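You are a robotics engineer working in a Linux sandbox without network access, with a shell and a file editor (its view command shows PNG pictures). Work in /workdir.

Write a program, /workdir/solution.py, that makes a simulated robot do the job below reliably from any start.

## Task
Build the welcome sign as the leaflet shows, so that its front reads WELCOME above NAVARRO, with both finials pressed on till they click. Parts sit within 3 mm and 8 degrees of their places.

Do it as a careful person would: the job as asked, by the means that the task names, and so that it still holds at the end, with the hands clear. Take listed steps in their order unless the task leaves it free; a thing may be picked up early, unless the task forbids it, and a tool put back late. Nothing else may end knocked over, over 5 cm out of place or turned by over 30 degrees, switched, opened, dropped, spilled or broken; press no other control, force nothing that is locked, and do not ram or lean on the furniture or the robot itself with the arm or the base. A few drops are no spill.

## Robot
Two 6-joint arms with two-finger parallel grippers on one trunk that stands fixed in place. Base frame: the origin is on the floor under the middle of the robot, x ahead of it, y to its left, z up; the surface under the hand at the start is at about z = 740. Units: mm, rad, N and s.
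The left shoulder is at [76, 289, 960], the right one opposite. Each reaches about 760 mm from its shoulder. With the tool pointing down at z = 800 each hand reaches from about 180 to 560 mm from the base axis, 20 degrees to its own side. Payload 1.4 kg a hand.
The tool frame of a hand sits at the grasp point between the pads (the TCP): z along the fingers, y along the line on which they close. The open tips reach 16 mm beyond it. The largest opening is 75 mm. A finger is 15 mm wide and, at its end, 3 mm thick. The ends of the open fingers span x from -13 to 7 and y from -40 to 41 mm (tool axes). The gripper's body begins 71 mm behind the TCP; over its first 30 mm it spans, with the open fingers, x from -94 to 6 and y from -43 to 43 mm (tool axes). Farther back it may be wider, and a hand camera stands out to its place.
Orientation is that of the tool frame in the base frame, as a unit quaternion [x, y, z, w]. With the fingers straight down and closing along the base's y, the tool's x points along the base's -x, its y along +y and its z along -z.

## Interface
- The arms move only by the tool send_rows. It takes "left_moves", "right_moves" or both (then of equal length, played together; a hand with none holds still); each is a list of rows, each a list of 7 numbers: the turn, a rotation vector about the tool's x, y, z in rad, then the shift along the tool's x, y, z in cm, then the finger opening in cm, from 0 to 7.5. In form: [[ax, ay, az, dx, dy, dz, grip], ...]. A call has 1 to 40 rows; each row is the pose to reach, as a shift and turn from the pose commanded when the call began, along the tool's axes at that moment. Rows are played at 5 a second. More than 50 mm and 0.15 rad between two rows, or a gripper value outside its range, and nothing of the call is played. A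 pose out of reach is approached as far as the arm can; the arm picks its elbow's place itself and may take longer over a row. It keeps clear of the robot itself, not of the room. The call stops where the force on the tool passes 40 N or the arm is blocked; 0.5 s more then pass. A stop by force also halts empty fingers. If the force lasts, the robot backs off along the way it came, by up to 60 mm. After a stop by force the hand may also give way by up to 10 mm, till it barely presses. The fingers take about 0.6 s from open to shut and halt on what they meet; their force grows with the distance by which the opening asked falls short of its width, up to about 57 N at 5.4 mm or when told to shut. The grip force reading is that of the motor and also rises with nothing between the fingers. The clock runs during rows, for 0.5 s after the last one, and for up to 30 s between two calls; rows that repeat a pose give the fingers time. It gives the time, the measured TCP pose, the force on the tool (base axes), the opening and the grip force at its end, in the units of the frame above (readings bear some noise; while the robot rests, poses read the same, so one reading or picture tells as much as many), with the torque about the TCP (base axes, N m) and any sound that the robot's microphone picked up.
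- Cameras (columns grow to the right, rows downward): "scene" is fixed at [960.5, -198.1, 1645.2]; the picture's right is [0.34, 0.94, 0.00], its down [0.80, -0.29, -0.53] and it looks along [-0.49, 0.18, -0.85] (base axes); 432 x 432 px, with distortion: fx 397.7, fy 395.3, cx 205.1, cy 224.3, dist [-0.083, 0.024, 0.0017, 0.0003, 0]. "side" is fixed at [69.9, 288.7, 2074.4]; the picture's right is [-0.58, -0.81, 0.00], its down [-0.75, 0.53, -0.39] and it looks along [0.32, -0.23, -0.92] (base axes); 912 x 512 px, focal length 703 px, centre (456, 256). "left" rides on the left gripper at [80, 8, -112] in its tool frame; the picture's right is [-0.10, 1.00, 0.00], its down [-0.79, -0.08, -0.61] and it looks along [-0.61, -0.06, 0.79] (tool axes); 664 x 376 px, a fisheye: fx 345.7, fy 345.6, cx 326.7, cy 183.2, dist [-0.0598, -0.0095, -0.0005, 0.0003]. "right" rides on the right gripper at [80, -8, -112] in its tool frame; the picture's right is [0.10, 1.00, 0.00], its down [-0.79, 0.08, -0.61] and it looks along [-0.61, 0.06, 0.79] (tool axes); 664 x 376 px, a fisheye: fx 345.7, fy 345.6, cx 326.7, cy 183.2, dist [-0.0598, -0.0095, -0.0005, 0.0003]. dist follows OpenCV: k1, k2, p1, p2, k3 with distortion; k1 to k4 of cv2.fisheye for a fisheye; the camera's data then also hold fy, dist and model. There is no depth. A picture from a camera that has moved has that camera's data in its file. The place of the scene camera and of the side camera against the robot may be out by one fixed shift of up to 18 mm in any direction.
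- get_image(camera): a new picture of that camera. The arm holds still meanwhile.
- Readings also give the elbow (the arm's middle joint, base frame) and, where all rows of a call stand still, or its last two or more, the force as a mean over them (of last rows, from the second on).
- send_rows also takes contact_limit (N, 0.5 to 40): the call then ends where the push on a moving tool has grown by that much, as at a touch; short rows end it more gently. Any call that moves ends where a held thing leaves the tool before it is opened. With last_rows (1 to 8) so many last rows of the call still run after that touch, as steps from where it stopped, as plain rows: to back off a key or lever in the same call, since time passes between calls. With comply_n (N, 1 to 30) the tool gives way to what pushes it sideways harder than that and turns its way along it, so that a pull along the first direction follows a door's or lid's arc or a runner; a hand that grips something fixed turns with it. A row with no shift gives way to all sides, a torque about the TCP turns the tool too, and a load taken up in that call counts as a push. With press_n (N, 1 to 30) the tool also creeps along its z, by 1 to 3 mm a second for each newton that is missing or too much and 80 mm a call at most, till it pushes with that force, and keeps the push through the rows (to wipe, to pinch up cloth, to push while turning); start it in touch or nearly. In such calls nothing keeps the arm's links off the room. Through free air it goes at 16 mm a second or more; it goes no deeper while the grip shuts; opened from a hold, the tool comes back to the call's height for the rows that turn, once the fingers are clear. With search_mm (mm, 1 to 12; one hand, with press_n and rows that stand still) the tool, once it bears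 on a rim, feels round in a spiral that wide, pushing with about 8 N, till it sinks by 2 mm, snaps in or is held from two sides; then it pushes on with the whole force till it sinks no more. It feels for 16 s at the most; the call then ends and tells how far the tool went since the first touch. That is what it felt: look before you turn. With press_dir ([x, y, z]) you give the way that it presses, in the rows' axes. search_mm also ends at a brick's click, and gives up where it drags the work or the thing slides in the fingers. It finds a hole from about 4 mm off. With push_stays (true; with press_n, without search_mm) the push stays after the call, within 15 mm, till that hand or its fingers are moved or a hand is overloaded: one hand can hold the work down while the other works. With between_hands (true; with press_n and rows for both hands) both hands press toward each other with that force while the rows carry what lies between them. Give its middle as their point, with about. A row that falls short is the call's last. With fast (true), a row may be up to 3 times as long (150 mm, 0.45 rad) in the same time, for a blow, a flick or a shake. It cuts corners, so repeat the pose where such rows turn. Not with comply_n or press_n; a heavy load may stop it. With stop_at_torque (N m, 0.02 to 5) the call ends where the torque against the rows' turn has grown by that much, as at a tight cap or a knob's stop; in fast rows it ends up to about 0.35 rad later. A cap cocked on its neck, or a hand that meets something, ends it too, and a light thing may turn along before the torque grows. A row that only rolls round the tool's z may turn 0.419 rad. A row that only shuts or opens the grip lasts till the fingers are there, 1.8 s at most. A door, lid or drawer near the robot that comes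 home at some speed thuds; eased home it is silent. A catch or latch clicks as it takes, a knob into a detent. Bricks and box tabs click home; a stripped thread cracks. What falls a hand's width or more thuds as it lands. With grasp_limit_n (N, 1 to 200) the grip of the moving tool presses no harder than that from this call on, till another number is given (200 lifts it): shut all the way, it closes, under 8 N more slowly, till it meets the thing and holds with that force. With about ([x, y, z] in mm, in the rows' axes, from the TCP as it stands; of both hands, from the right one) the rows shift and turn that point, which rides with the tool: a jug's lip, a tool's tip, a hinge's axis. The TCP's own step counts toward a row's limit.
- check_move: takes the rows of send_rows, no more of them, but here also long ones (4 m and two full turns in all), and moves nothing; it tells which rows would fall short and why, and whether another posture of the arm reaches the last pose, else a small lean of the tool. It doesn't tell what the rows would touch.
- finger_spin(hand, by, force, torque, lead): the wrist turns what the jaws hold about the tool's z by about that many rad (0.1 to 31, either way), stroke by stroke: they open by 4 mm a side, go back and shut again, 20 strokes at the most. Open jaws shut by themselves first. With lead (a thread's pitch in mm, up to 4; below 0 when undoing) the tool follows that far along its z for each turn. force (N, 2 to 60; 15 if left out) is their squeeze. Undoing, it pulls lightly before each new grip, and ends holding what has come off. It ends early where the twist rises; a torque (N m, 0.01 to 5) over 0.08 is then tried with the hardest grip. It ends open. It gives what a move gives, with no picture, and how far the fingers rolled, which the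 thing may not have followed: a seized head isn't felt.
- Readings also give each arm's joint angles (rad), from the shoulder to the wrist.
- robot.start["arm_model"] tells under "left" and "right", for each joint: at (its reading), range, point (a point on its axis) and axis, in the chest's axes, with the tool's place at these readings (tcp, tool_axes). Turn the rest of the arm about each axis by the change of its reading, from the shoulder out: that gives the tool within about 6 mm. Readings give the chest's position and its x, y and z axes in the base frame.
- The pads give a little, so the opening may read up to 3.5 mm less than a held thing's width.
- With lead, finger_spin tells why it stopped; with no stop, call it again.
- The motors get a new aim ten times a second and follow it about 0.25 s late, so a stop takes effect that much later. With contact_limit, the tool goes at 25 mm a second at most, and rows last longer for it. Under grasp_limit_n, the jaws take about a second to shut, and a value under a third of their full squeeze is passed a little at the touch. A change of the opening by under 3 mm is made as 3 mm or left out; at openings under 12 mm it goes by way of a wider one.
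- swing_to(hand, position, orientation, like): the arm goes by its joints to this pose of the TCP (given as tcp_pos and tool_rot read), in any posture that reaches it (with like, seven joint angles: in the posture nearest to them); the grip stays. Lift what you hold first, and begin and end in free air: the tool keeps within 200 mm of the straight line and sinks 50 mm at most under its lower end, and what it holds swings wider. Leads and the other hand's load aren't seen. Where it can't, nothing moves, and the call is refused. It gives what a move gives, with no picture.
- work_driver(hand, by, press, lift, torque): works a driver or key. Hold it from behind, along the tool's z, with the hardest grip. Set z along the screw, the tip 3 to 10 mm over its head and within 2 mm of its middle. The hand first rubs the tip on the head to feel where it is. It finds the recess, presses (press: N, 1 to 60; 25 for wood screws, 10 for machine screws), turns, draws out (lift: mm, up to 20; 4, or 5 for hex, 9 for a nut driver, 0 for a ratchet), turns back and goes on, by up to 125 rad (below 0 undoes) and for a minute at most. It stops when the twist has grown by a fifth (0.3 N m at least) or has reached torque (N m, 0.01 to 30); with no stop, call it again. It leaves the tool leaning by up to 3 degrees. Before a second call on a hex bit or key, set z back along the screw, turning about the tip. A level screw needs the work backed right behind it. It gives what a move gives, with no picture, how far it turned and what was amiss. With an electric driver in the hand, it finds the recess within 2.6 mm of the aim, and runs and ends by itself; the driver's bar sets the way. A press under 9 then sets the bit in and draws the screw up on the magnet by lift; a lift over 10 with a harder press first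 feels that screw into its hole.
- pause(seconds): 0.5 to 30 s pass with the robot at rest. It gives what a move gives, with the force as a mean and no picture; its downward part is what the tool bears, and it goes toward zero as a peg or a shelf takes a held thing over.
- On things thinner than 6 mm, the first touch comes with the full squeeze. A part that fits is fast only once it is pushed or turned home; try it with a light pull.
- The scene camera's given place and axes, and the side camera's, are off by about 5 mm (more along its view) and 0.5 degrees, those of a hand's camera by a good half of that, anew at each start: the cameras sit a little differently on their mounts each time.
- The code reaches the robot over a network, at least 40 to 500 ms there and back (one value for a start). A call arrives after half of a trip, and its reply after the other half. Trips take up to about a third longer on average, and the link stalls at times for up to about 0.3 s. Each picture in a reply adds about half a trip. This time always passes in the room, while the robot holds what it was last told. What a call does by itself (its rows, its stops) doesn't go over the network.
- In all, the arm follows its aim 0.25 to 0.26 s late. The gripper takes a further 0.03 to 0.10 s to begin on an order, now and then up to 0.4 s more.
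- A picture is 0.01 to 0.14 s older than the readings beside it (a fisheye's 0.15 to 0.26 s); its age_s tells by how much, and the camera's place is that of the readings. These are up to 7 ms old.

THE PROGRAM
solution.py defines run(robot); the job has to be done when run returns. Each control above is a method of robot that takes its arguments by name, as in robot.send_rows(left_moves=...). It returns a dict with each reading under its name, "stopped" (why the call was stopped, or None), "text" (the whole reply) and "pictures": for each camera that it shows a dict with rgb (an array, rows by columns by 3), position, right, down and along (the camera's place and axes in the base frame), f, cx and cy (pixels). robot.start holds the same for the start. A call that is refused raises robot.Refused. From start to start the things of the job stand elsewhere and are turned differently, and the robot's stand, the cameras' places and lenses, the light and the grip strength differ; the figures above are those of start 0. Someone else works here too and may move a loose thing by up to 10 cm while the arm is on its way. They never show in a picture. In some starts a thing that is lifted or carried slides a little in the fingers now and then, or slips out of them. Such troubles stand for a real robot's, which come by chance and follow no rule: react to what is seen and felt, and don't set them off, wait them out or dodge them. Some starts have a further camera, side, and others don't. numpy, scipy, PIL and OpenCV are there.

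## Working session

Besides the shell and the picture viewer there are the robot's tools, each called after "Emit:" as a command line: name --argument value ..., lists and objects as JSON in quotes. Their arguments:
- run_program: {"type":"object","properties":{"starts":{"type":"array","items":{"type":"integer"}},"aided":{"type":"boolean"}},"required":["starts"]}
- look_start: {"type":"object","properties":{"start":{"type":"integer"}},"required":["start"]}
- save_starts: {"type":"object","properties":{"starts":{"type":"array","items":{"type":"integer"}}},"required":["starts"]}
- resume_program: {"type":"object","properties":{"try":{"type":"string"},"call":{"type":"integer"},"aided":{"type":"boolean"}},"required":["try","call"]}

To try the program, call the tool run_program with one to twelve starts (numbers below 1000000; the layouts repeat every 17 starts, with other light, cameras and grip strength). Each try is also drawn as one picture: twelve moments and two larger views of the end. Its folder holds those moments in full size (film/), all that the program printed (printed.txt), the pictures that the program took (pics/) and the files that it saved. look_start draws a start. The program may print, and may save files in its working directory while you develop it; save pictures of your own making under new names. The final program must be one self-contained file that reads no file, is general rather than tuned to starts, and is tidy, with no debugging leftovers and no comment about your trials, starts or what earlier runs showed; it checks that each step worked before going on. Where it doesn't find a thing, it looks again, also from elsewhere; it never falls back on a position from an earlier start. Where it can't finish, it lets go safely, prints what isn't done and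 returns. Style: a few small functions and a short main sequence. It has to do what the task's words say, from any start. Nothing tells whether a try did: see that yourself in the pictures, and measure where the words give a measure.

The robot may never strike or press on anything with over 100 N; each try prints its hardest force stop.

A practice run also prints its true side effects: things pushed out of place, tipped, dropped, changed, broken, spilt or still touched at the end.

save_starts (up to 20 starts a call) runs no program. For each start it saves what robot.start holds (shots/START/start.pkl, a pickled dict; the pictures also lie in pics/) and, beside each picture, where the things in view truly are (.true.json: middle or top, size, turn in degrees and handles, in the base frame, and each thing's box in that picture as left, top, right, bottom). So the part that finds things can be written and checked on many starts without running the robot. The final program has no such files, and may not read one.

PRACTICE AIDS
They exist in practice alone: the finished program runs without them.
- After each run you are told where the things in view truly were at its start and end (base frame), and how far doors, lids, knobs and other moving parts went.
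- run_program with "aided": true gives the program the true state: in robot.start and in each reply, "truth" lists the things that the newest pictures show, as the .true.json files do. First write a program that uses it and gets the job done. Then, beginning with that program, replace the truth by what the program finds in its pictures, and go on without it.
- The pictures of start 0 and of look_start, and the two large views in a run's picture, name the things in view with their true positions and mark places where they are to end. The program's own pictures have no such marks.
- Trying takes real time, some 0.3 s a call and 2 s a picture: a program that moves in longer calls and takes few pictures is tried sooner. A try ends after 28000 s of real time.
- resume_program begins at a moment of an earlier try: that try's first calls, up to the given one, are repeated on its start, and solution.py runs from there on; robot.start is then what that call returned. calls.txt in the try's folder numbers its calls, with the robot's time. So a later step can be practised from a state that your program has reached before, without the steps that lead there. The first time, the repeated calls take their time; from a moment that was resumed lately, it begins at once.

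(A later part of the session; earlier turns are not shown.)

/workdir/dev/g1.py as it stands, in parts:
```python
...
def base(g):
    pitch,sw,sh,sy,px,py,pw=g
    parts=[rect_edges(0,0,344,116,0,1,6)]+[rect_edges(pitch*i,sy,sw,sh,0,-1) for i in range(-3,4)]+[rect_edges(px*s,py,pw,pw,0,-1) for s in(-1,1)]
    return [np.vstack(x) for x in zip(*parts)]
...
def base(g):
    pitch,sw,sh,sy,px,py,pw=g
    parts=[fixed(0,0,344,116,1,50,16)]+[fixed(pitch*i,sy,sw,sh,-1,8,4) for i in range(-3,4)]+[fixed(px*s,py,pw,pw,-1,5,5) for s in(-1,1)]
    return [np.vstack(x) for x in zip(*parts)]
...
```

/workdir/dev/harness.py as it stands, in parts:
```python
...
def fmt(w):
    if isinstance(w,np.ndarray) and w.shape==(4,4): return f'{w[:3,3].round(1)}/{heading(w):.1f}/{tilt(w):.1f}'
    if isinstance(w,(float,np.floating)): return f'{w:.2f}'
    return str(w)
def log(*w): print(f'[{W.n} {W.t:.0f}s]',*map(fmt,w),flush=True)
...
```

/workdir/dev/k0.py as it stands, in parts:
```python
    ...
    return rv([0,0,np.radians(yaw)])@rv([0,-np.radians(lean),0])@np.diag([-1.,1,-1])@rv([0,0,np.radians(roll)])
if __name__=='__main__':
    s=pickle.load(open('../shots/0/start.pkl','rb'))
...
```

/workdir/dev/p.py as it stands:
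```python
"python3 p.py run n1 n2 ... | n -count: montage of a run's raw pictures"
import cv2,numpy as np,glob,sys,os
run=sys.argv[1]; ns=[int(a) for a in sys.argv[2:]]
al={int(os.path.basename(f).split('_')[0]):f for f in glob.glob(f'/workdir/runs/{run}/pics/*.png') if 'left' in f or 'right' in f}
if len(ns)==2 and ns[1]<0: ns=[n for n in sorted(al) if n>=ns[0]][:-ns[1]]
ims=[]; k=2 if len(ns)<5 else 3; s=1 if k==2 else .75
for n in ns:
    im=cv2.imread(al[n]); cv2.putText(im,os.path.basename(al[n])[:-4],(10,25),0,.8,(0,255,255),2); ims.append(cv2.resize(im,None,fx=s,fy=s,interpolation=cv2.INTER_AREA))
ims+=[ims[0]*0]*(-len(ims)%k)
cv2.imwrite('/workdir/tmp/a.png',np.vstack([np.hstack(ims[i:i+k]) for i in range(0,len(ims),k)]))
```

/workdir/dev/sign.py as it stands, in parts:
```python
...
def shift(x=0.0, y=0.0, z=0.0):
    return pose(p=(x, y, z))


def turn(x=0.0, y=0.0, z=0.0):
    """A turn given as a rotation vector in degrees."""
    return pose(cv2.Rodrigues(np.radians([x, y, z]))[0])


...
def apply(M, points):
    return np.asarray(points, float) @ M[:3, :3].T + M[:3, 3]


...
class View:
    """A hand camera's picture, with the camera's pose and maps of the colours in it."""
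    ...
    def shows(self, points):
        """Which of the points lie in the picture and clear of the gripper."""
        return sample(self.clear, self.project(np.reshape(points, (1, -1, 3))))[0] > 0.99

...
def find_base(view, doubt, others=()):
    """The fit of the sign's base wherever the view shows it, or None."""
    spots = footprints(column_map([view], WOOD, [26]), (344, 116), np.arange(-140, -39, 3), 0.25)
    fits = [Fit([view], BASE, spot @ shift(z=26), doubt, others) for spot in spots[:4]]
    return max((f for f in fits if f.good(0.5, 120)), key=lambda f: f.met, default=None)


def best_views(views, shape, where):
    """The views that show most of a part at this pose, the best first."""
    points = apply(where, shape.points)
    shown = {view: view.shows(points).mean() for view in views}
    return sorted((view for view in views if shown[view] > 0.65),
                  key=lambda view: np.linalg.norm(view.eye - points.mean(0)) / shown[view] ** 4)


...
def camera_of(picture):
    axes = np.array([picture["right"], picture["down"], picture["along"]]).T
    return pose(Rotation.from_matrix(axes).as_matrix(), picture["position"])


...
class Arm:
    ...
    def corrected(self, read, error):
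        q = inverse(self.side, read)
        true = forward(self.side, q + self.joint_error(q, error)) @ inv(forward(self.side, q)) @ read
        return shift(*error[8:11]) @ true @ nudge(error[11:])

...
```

View /workdir/tmp/a.png

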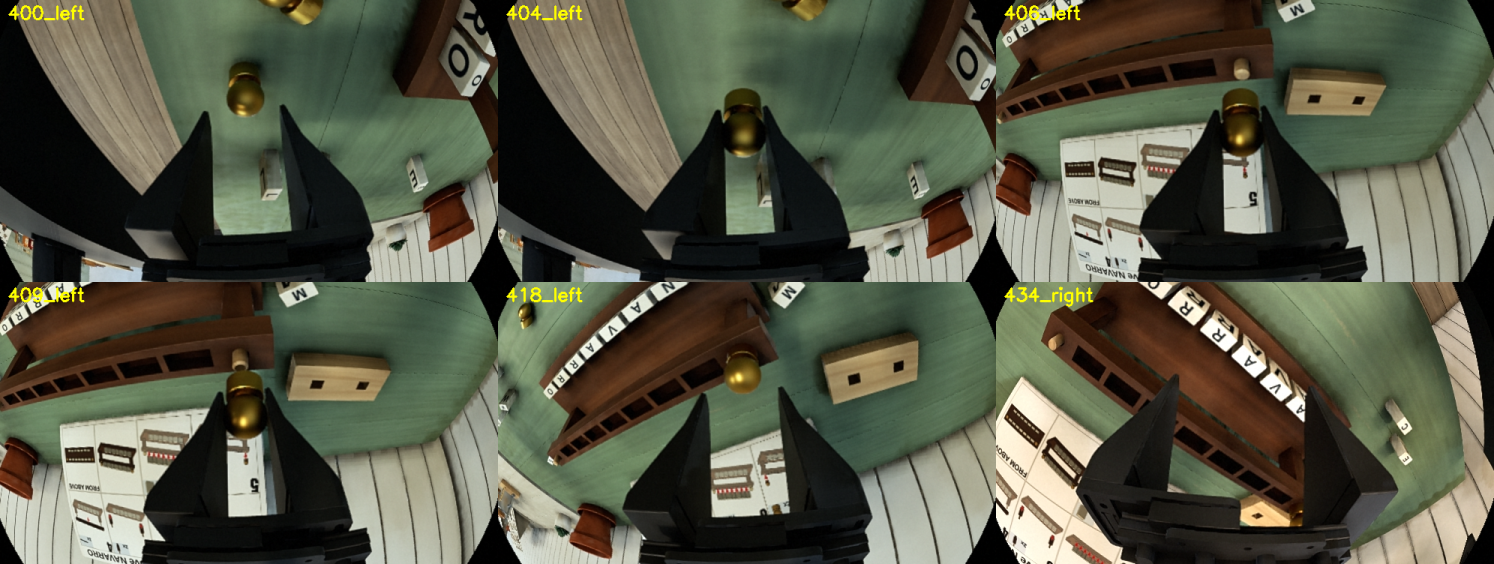

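```bash
cd /workdir/dev; cat > t48.py <<'E'
"replay of base fits on the raw pictures of a self-contained run, with the calibration of a logged run of the same start"
from harness import *
def raw_view(run,n,scene,opening):
    f=glob.glob(f'/workdir/runs/{run}/pics/{n:03d}_*.png')[0]; pic=json.load(open(f[:-4]+'.json')); pic['rgb']=cv2.imread(f)[:,:,::-1]
    arm=scene.arms['right' in f]; read=camera_of(pic)@inv(arm.given_mount)
    v=View(pic,arm.corrected(read,arm.error)@arm.mount,arm.table,arm.mount,opening); v.n=n; return v
if __name__=='__main__':
    _,scene=pickle.load(open('/workdir/runs/032_start32/s0360.pkl','rb'))
    true=shift(444,-34,766)@turn(z=-90)
    for n in (434,437,441):
        scene.base.put(true); v=raw_view('031_start32',n,scene,75); others=scene.others(scene.base)
        print(n,'best_views',len(best_views([v],BASE,true)), v.shows(apply(true,BASE.points)).mean())
        for i in (-1,0,1):
            f=Fit([v],BASE,true@shift(PITCH*i),(5,5,2,.4,.4,2),others); print('  ',i,fmt(f.pose),round(f.share,2),f.count)
        f=find_base(v,(5,5,2,.4,.4,2),others); print('  find',f and (fmt(f.pose),f.share,f.count))
    rail=scene.all(RAIL)[0]
    for n in (469,471,479):
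        v=raw_view('031_start32',n,scene,23 if n<479 else 40)
        for i in (-1,0):
            scene.base.put(true@shift(PITCH*i))
            others=[o for o in scene.others(rail) if o.shape is not POST]
            for sh in (RAIL_WITH_PINS,):
                f=Fit([v],sh,rail.pose,(3,3,2,.4,.4,1),others); print(n,i,fmt(f.pose),round(f.share,2),f.count)
E
python3 t48.py
```

```text
434 best_views 1 0.7602040816326531
   -1 [448.    7.9 766.2]/-89.6/0.1 0.65 133
   0 [448.3 -29.9 766.2]/-89.6/0.1 0.82 115
   1 [448.6 -72.9 766.1]/-89.6/0.1 0.72 110
  find ('[448.1   3.6 766.1]/-89.6/0.1', np.float64(0.6461538461538462), np.int64(130))
437 best_views 1 0.7517006802721088
   -1 [448.7   6.8 766.4]/-89.7/0.1 0.7 132
   0 [449.  -29.2 766.3]/-89.6/0.2 0.88 113
   1 [449.2 -72.6 766.3]/-89.7/0.1 0.8 111
  find None
441 best_views 1 0.7925170068027211
   -1 [447.2   6.4 765.4]/-89.9/0.2 0.82 121
   0 [447.2 -30.4 765.5]/-89.9/0.1 0.89 150
   1 [447.3 -70.1 765.4]/-89.9/0.2 0.66 163
  find ('[447.2 -30.4 765.5]/-89.9/0.1', np.float64(0.8933333333333333), np.int64(150))
469 -1 [483.7   8.7 853.5]/-89.6/0.2 0.83 361
469 0 [484.  -29.2 853.5]/-89.6/0.2 0.93 394
471 -1 [482.3   9.6 854. ]/-89.5/0.1 0.84 349
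471 0 [482.9 -28.2 853.8]/-89.4/0.1 0.91 385
479 -1 [482.3   9.6 854.1]/-89.4/0.1 0.72 420
479 0 [482.8 -28.3 854. ]/-89.4/0.2 0.89 400
```

```bash
cd /workdir/dev; ls ../runs/031_start37/pics/*.png | sed 's/.*\///; s/.png//' | tail -16 | tr '\n' ' '; python3 - <<'E'
import glob,cv2,numpy as np
fs=sorted(glob.glob('/workdir/runs/031_start37/pics/*.png'),key=lambda f:int(f.split('/')[-1].split('_')[0]))
ims=[cv2.imread(f)[::-1,::-1] for f in (fs[-1],fs[-8],fs[-3],fs[-9])]
cv2.imwrite('/workdir/tmp/a.png',np.vstack([cv2.resize(ims[0][60:330,100:564],None,fx=2.862,fy=2.862,interpolation=cv2.INTER_CUBIC)[:,:1328],np.hstack([ims[1],ims[2]])]))
E
cat t47.py
```

```text
530_right 534_right 536_right 538_right 540_right 545_right 548_right 552_right 554_right 564_right 568_right 570_right 572_right 577_right 579_right 581_right "replays check_seat on the last letter and the inspections"
from harness import *
R={}
def rec(*w):
    if 'sits' in w[0]: R.setdefault(KEY[0],[]).append(w[2])
sign.log=rec; KEY=[0]
for run in sys.argv[1:]:
    L=open(f'/workdir/runs/{run}/log.txt').read().splitlines()
    cks=[(int(l[1:].split()[0]),int(l.split()[-1])) for l in L if '== advance' in l]
    ck=[c for c,k in cks if k==0][-1]; ns=view_numbers(run)
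    last=[int(l[1:].split()[0]) for l in L if 'seated?' in l][-1]
    for key,n,host in (('last',[n for n in ns if n>last][0],None),('low',ns[-2],BASE),('up',ns[-1],RAIL)):
        scene=pickle.load(open(f'/workdir/runs/{run}/s{ck:04d}.pkl','rb'))[1]; v=load_view(run,n); KEY[0]=key
        bl=[b for b in scene.all(BLOCK) if b.host.shape is (host or RAIL)]
        if not host: bl=[max(bl,key=lambda b:b.local[0,3])]
        for b in bl:
            try: check_seat(scene,v,b,99)
            except Trouble as t: print(run,key,t)
for k,v in R.items(): v=np.array(v); print(k,len(v),'mean',v.mean(0),'sd',v.std(0),'max',np.abs(v).max(0))
```

View /workdir/tmp/a.png

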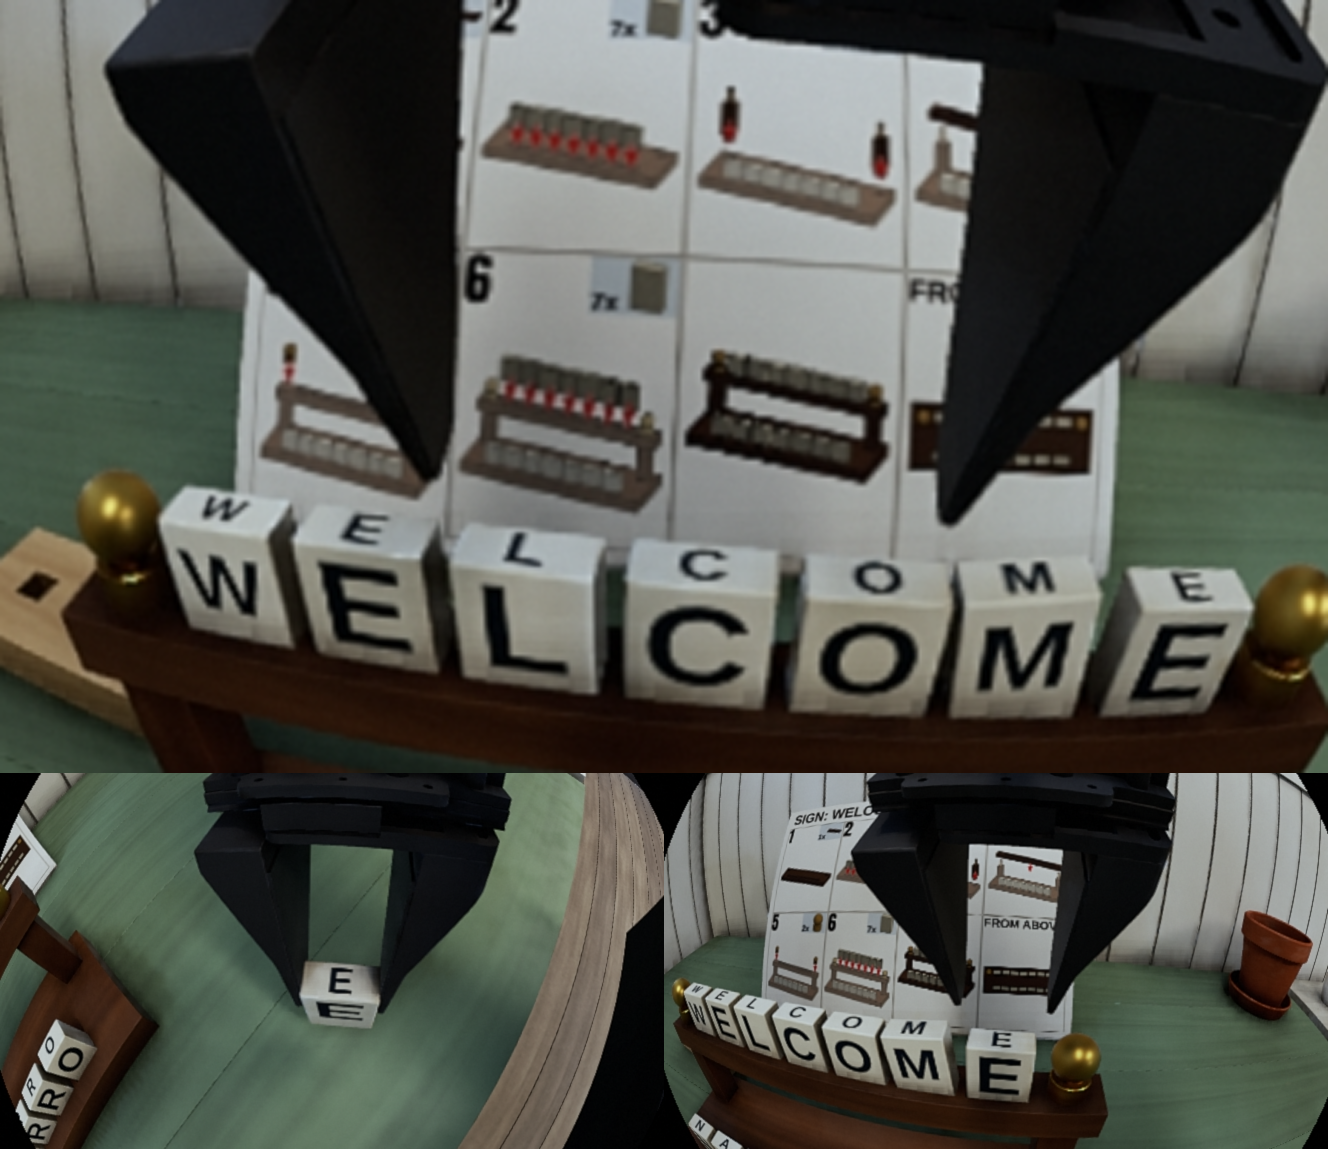

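```bash
cd /workdir/dev; python3 - <<'E'
import glob,cv2,numpy as np
ims=[cv2.resize(cv2.imread(f'/workdir/runs/031_start37/pics/{n}_right.png')[::-1,::-1][130:376,130:530],None,fx=1.6,fy=1.6,interpolation=cv2.INTER_CUBIC) for n in (538,540,545,572)]
cv2.imwrite('/workdir/tmp/a.png',np.vstack([np.hstack(ims[:2]),np.hstack(ims[2:])]))
E
python3 t47.py 030_start2{3,4,5,6,7,8,9} 030_start30 032_start31 032_start32
python3 - <<'E'
import re,glob,numpy as np
np.set_printoptions(precision=2,suppress=True)
R=[]
for f in sorted(glob.glob('/workdir/runs/03[02]_*/log.txt')):
    L=open(f).read().splitlines(); last=None
    for l in L:
        if 'seated?' in l: last=np.array(re.findall(r'-?\d+\.\d*',l.split('seated?')[1]),float)
        if 'sits letter' in l and last is not None:
            R.append(np.r_[last,np.array(re.findall(r'-?\d+\.\d*',l.split('sits letter')[1]),float)]); last=None
R=np.array(R); print(len(R)); print(R.mean(0)); print(R.std(0)); print(R.min(0)); print(R.max(0))
E
```

```text
last 10 mean [-0.67 -0.45  1.21  0.91 -0.23  0.08] sd [0.64 0.88 1.66 0.36 0.36 0.36] max [2.07 2.87 4.68 1.29 1.01 0.89]
low 70 mean [-0.24  0.44  0.18  0.94 -0.03 -0.45] sd [0.45 0.44 0.38 0.43 0.46 0.85] max [1.38 2.54 1.04 3.32 1.95 5.21]
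up 70 mean [-0.23  0.26 -0.46  1.08  0.09  0.05] sd [0.58 0.56 0.46 0.46 0.52 0.77] max [2.5  2.84 1.76 2.38 2.36 3.01]
141
[ 0.08 -0.85 -1.57 -0.15  0.09 -0.07 -0.02  0.04  0.31  1.09 -0.09 -0.07]
[0.72 1.11 1.04 0.22 0.19 0.16 0.45 0.76 0.96 0.43 0.23 0.36]
[-1.42 -4.01 -4.28 -0.79 -0.38 -0.46 -2.47 -5.16 -0.61 -0.81 -0.77 -1.2 ]
[1.96 2.15 1.18 0.45 0.75 0.29 0.87 1.06 6.35 2.11 0.62 0.82]
```

View /workdir/tmp/a.png

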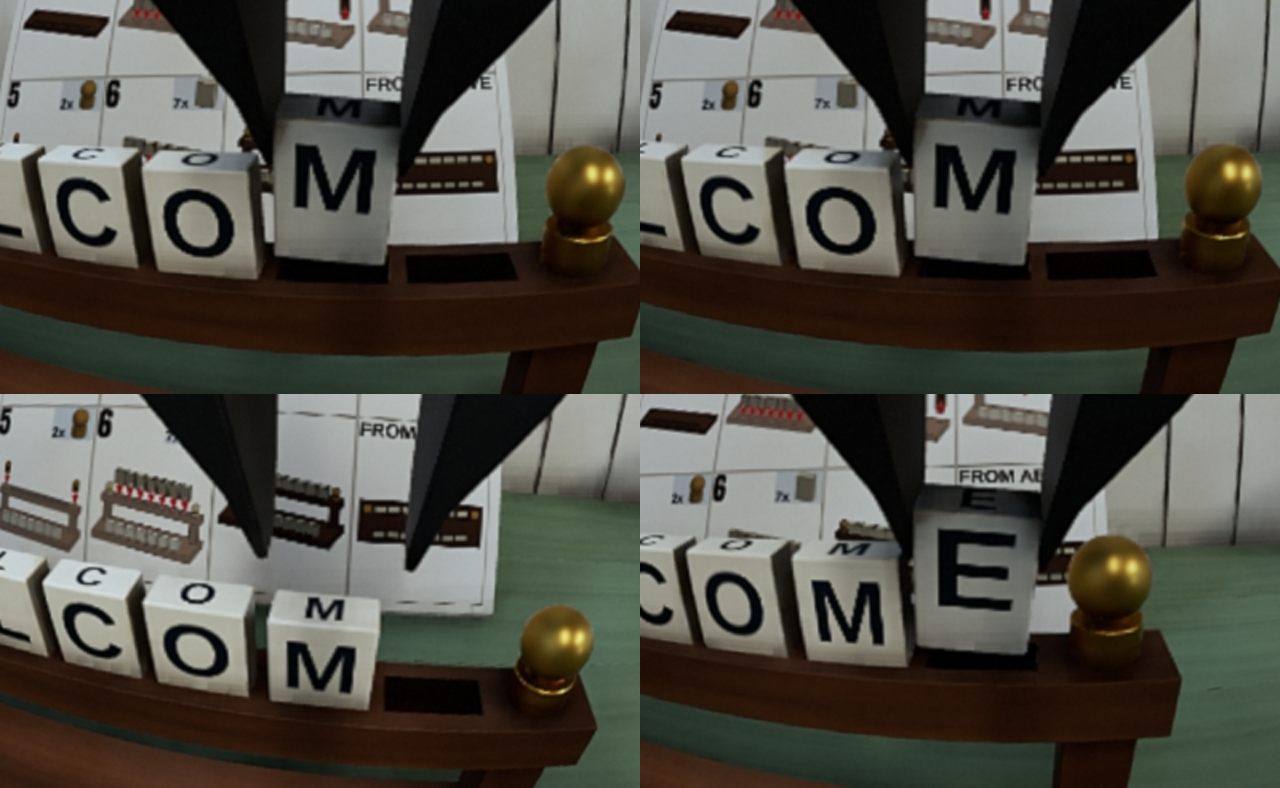

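```bash
cd /workdir/dev; grep -h TROUBLE ../runs/0{29,30,32}_*/log.txt | sed 's/^\[[^]]*\] //' | cut -c1-90 | sort | uniq -c | sort -rn; grep -h "stopped=" ../runs/0{29,30,32}_*/log.txt | sed 's/^\[[^]]*\] //' | cut -c1-130 | sort | uniq -c | sort -rn | head; cp -r ../src ../tmp/src_031; cp sign.py old_sign.py; cat ed.py
```

```text
     20 TROUBLE no hand can bring the post to its place
     17 TROUBLE dev drop
     14 TROUBLE the finial cannot be set down there as it is held
     13 TROUBLE the finial is not where it was
      7 TROUBLE the fingers closed to 0 mm on the finial
      7 TROUBLE no hand can bring the finial to its place
      6 TROUBLE the letter R is not where it was
      5 TROUBLE the post is not where it was
      3 TROUBLE the rail is not where it was
      3 TROUBLE the finial has slid in the fingers
      2 TROUBLE the letter E does not sit right
      1 TROUBLE the right arm fell short of its goal
      1 TROUBLE the letter L does not sit right
      1 TROUBLE the letter A is the other way round
      1 TROUBLE stopped in row 5 (right hand): the held thing left the tool; the commanded pose is
      1 TROUBLE stopped in row 12 (left hand): the held thing left the tool; the commanded pose is
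     26 send_rows stopped=None {'heard': 'snap'}
      3 send_rows stopped=None {'heard': 'thud'}
      1 send_rows stopped=stopped in row 5 (right hand): the held thing left the tool; the commanded pose is now the measured one {}
      1 send_rows stopped=stopped in row 12 (left hand): the held thing left the tool; the commanded pose is now the measured one {}
      1 send_rows stopped=None {'right hand out of reach, approached as far as the arm can': "row 23 (row 23: the arm would meet the robot
def sub(f,a,b,n=1):
    s=open('/workdir/src/'+f).read(); assert s.count(a)>=1,(f,a); assert n==0 or s.count(a)==n,(f,a,s.count(a)); open('/workdir/src/'+f,'w').write(s.replace(a,b))
def between(f,a,b,new):
    s=open('/workdir/src/'+f).read(); i=s.index(a); j=s.index(b,i) if b else len(s); open('/workdir/src/'+f,'w').write(s[:i]+new+s[j:])
```

```bash
cd /workdir/dev; grep -h -B6 -A6 "would meet the robot" ../runs/0{29,30,32}_*/log.txt | cut -c1-260; grep -l "would meet the robot" ../runs/0*/log.txt;  python3 - <<'E'
import json,glob,numpy as np
for n in (351,356,382,386,388,400,448,454,462):
    f=glob.glob(f'/workdir/runs/031_start32/pics/{n}_*.json')[0]; d=json.load(open(f)); print(f[-14:],d['position'],d['along'])
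E
python3 p.py 031_start32 331 335 339 342 351 356 362 382 386 388
```

```text
[1148 2401s]    seated? [-0.79  0.58 -1.67  0.03  0.12  0.1 ]
[1152 2406s]    sight rail [-2.14  0.9  -1.89  0.18  0.32 -0.05] 0.95 298
[1152 2406s]    sight letter E [ 0.61  0.03 -0.21  0.87 -0.38 -0.39] 0.94 52
[1152 2406s]    sits letter E [ 0.61  0.03 -0.21  0.87 -0.38 -0.39]
[1152 2406s] == advance 5
[1152 2406s] take letter L right [ 226.  -257.1  739.9]/-72.8/0.3 lean 30.16 final False
[1154] send_rows stopped=None {'right hand out of reach, approached as far as the arm can': "row 23 (row 23: the arm would meet the robot's body; short by 9.0 mm and 0.122 rad)"}
[1154 2417s] TROUBLE the right arm fell short of its goal
The sign is not done: the right arm fell short of its goal. Still to be put in: letter L, letter C, letter O, letter M, letter E.
../runs/018_start4/log.txt
../runs/025_start7/log.txt
../runs/029_start21/log.txt
/351_left.json [255.3, -59.2, 890.7] [0.4099, -0.725, -0.5536]
/356_left.json [259.5, -65.3, 883.6] [0.4029, -0.7218, -0.5627]
382_right.json [494.7, -371.0, 875.2] [0.8807, 0.0867, -0.4658]
386_right.json [501.1, -372.0, 865.0] [0.8741, 0.1025, -0.4749]
388_right.json [290.1, -324.9, 861.5] [-0.1483, 0.8686, -0.4727]
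/400_left.json [270.4, -76.5, 887.3] [-0.0488, -0.8454, -0.5317]
448_right.json [283.0, -96.4, 929.8] [-0.067, -0.1285, -0.9895]
454_right.json [237.1, -313.3, 809.9] [0.4456, 0.892, -0.0761]
462_right.json [211.1, -268.3, 885.8] [0.576, 0.6079, -0.5465]
```

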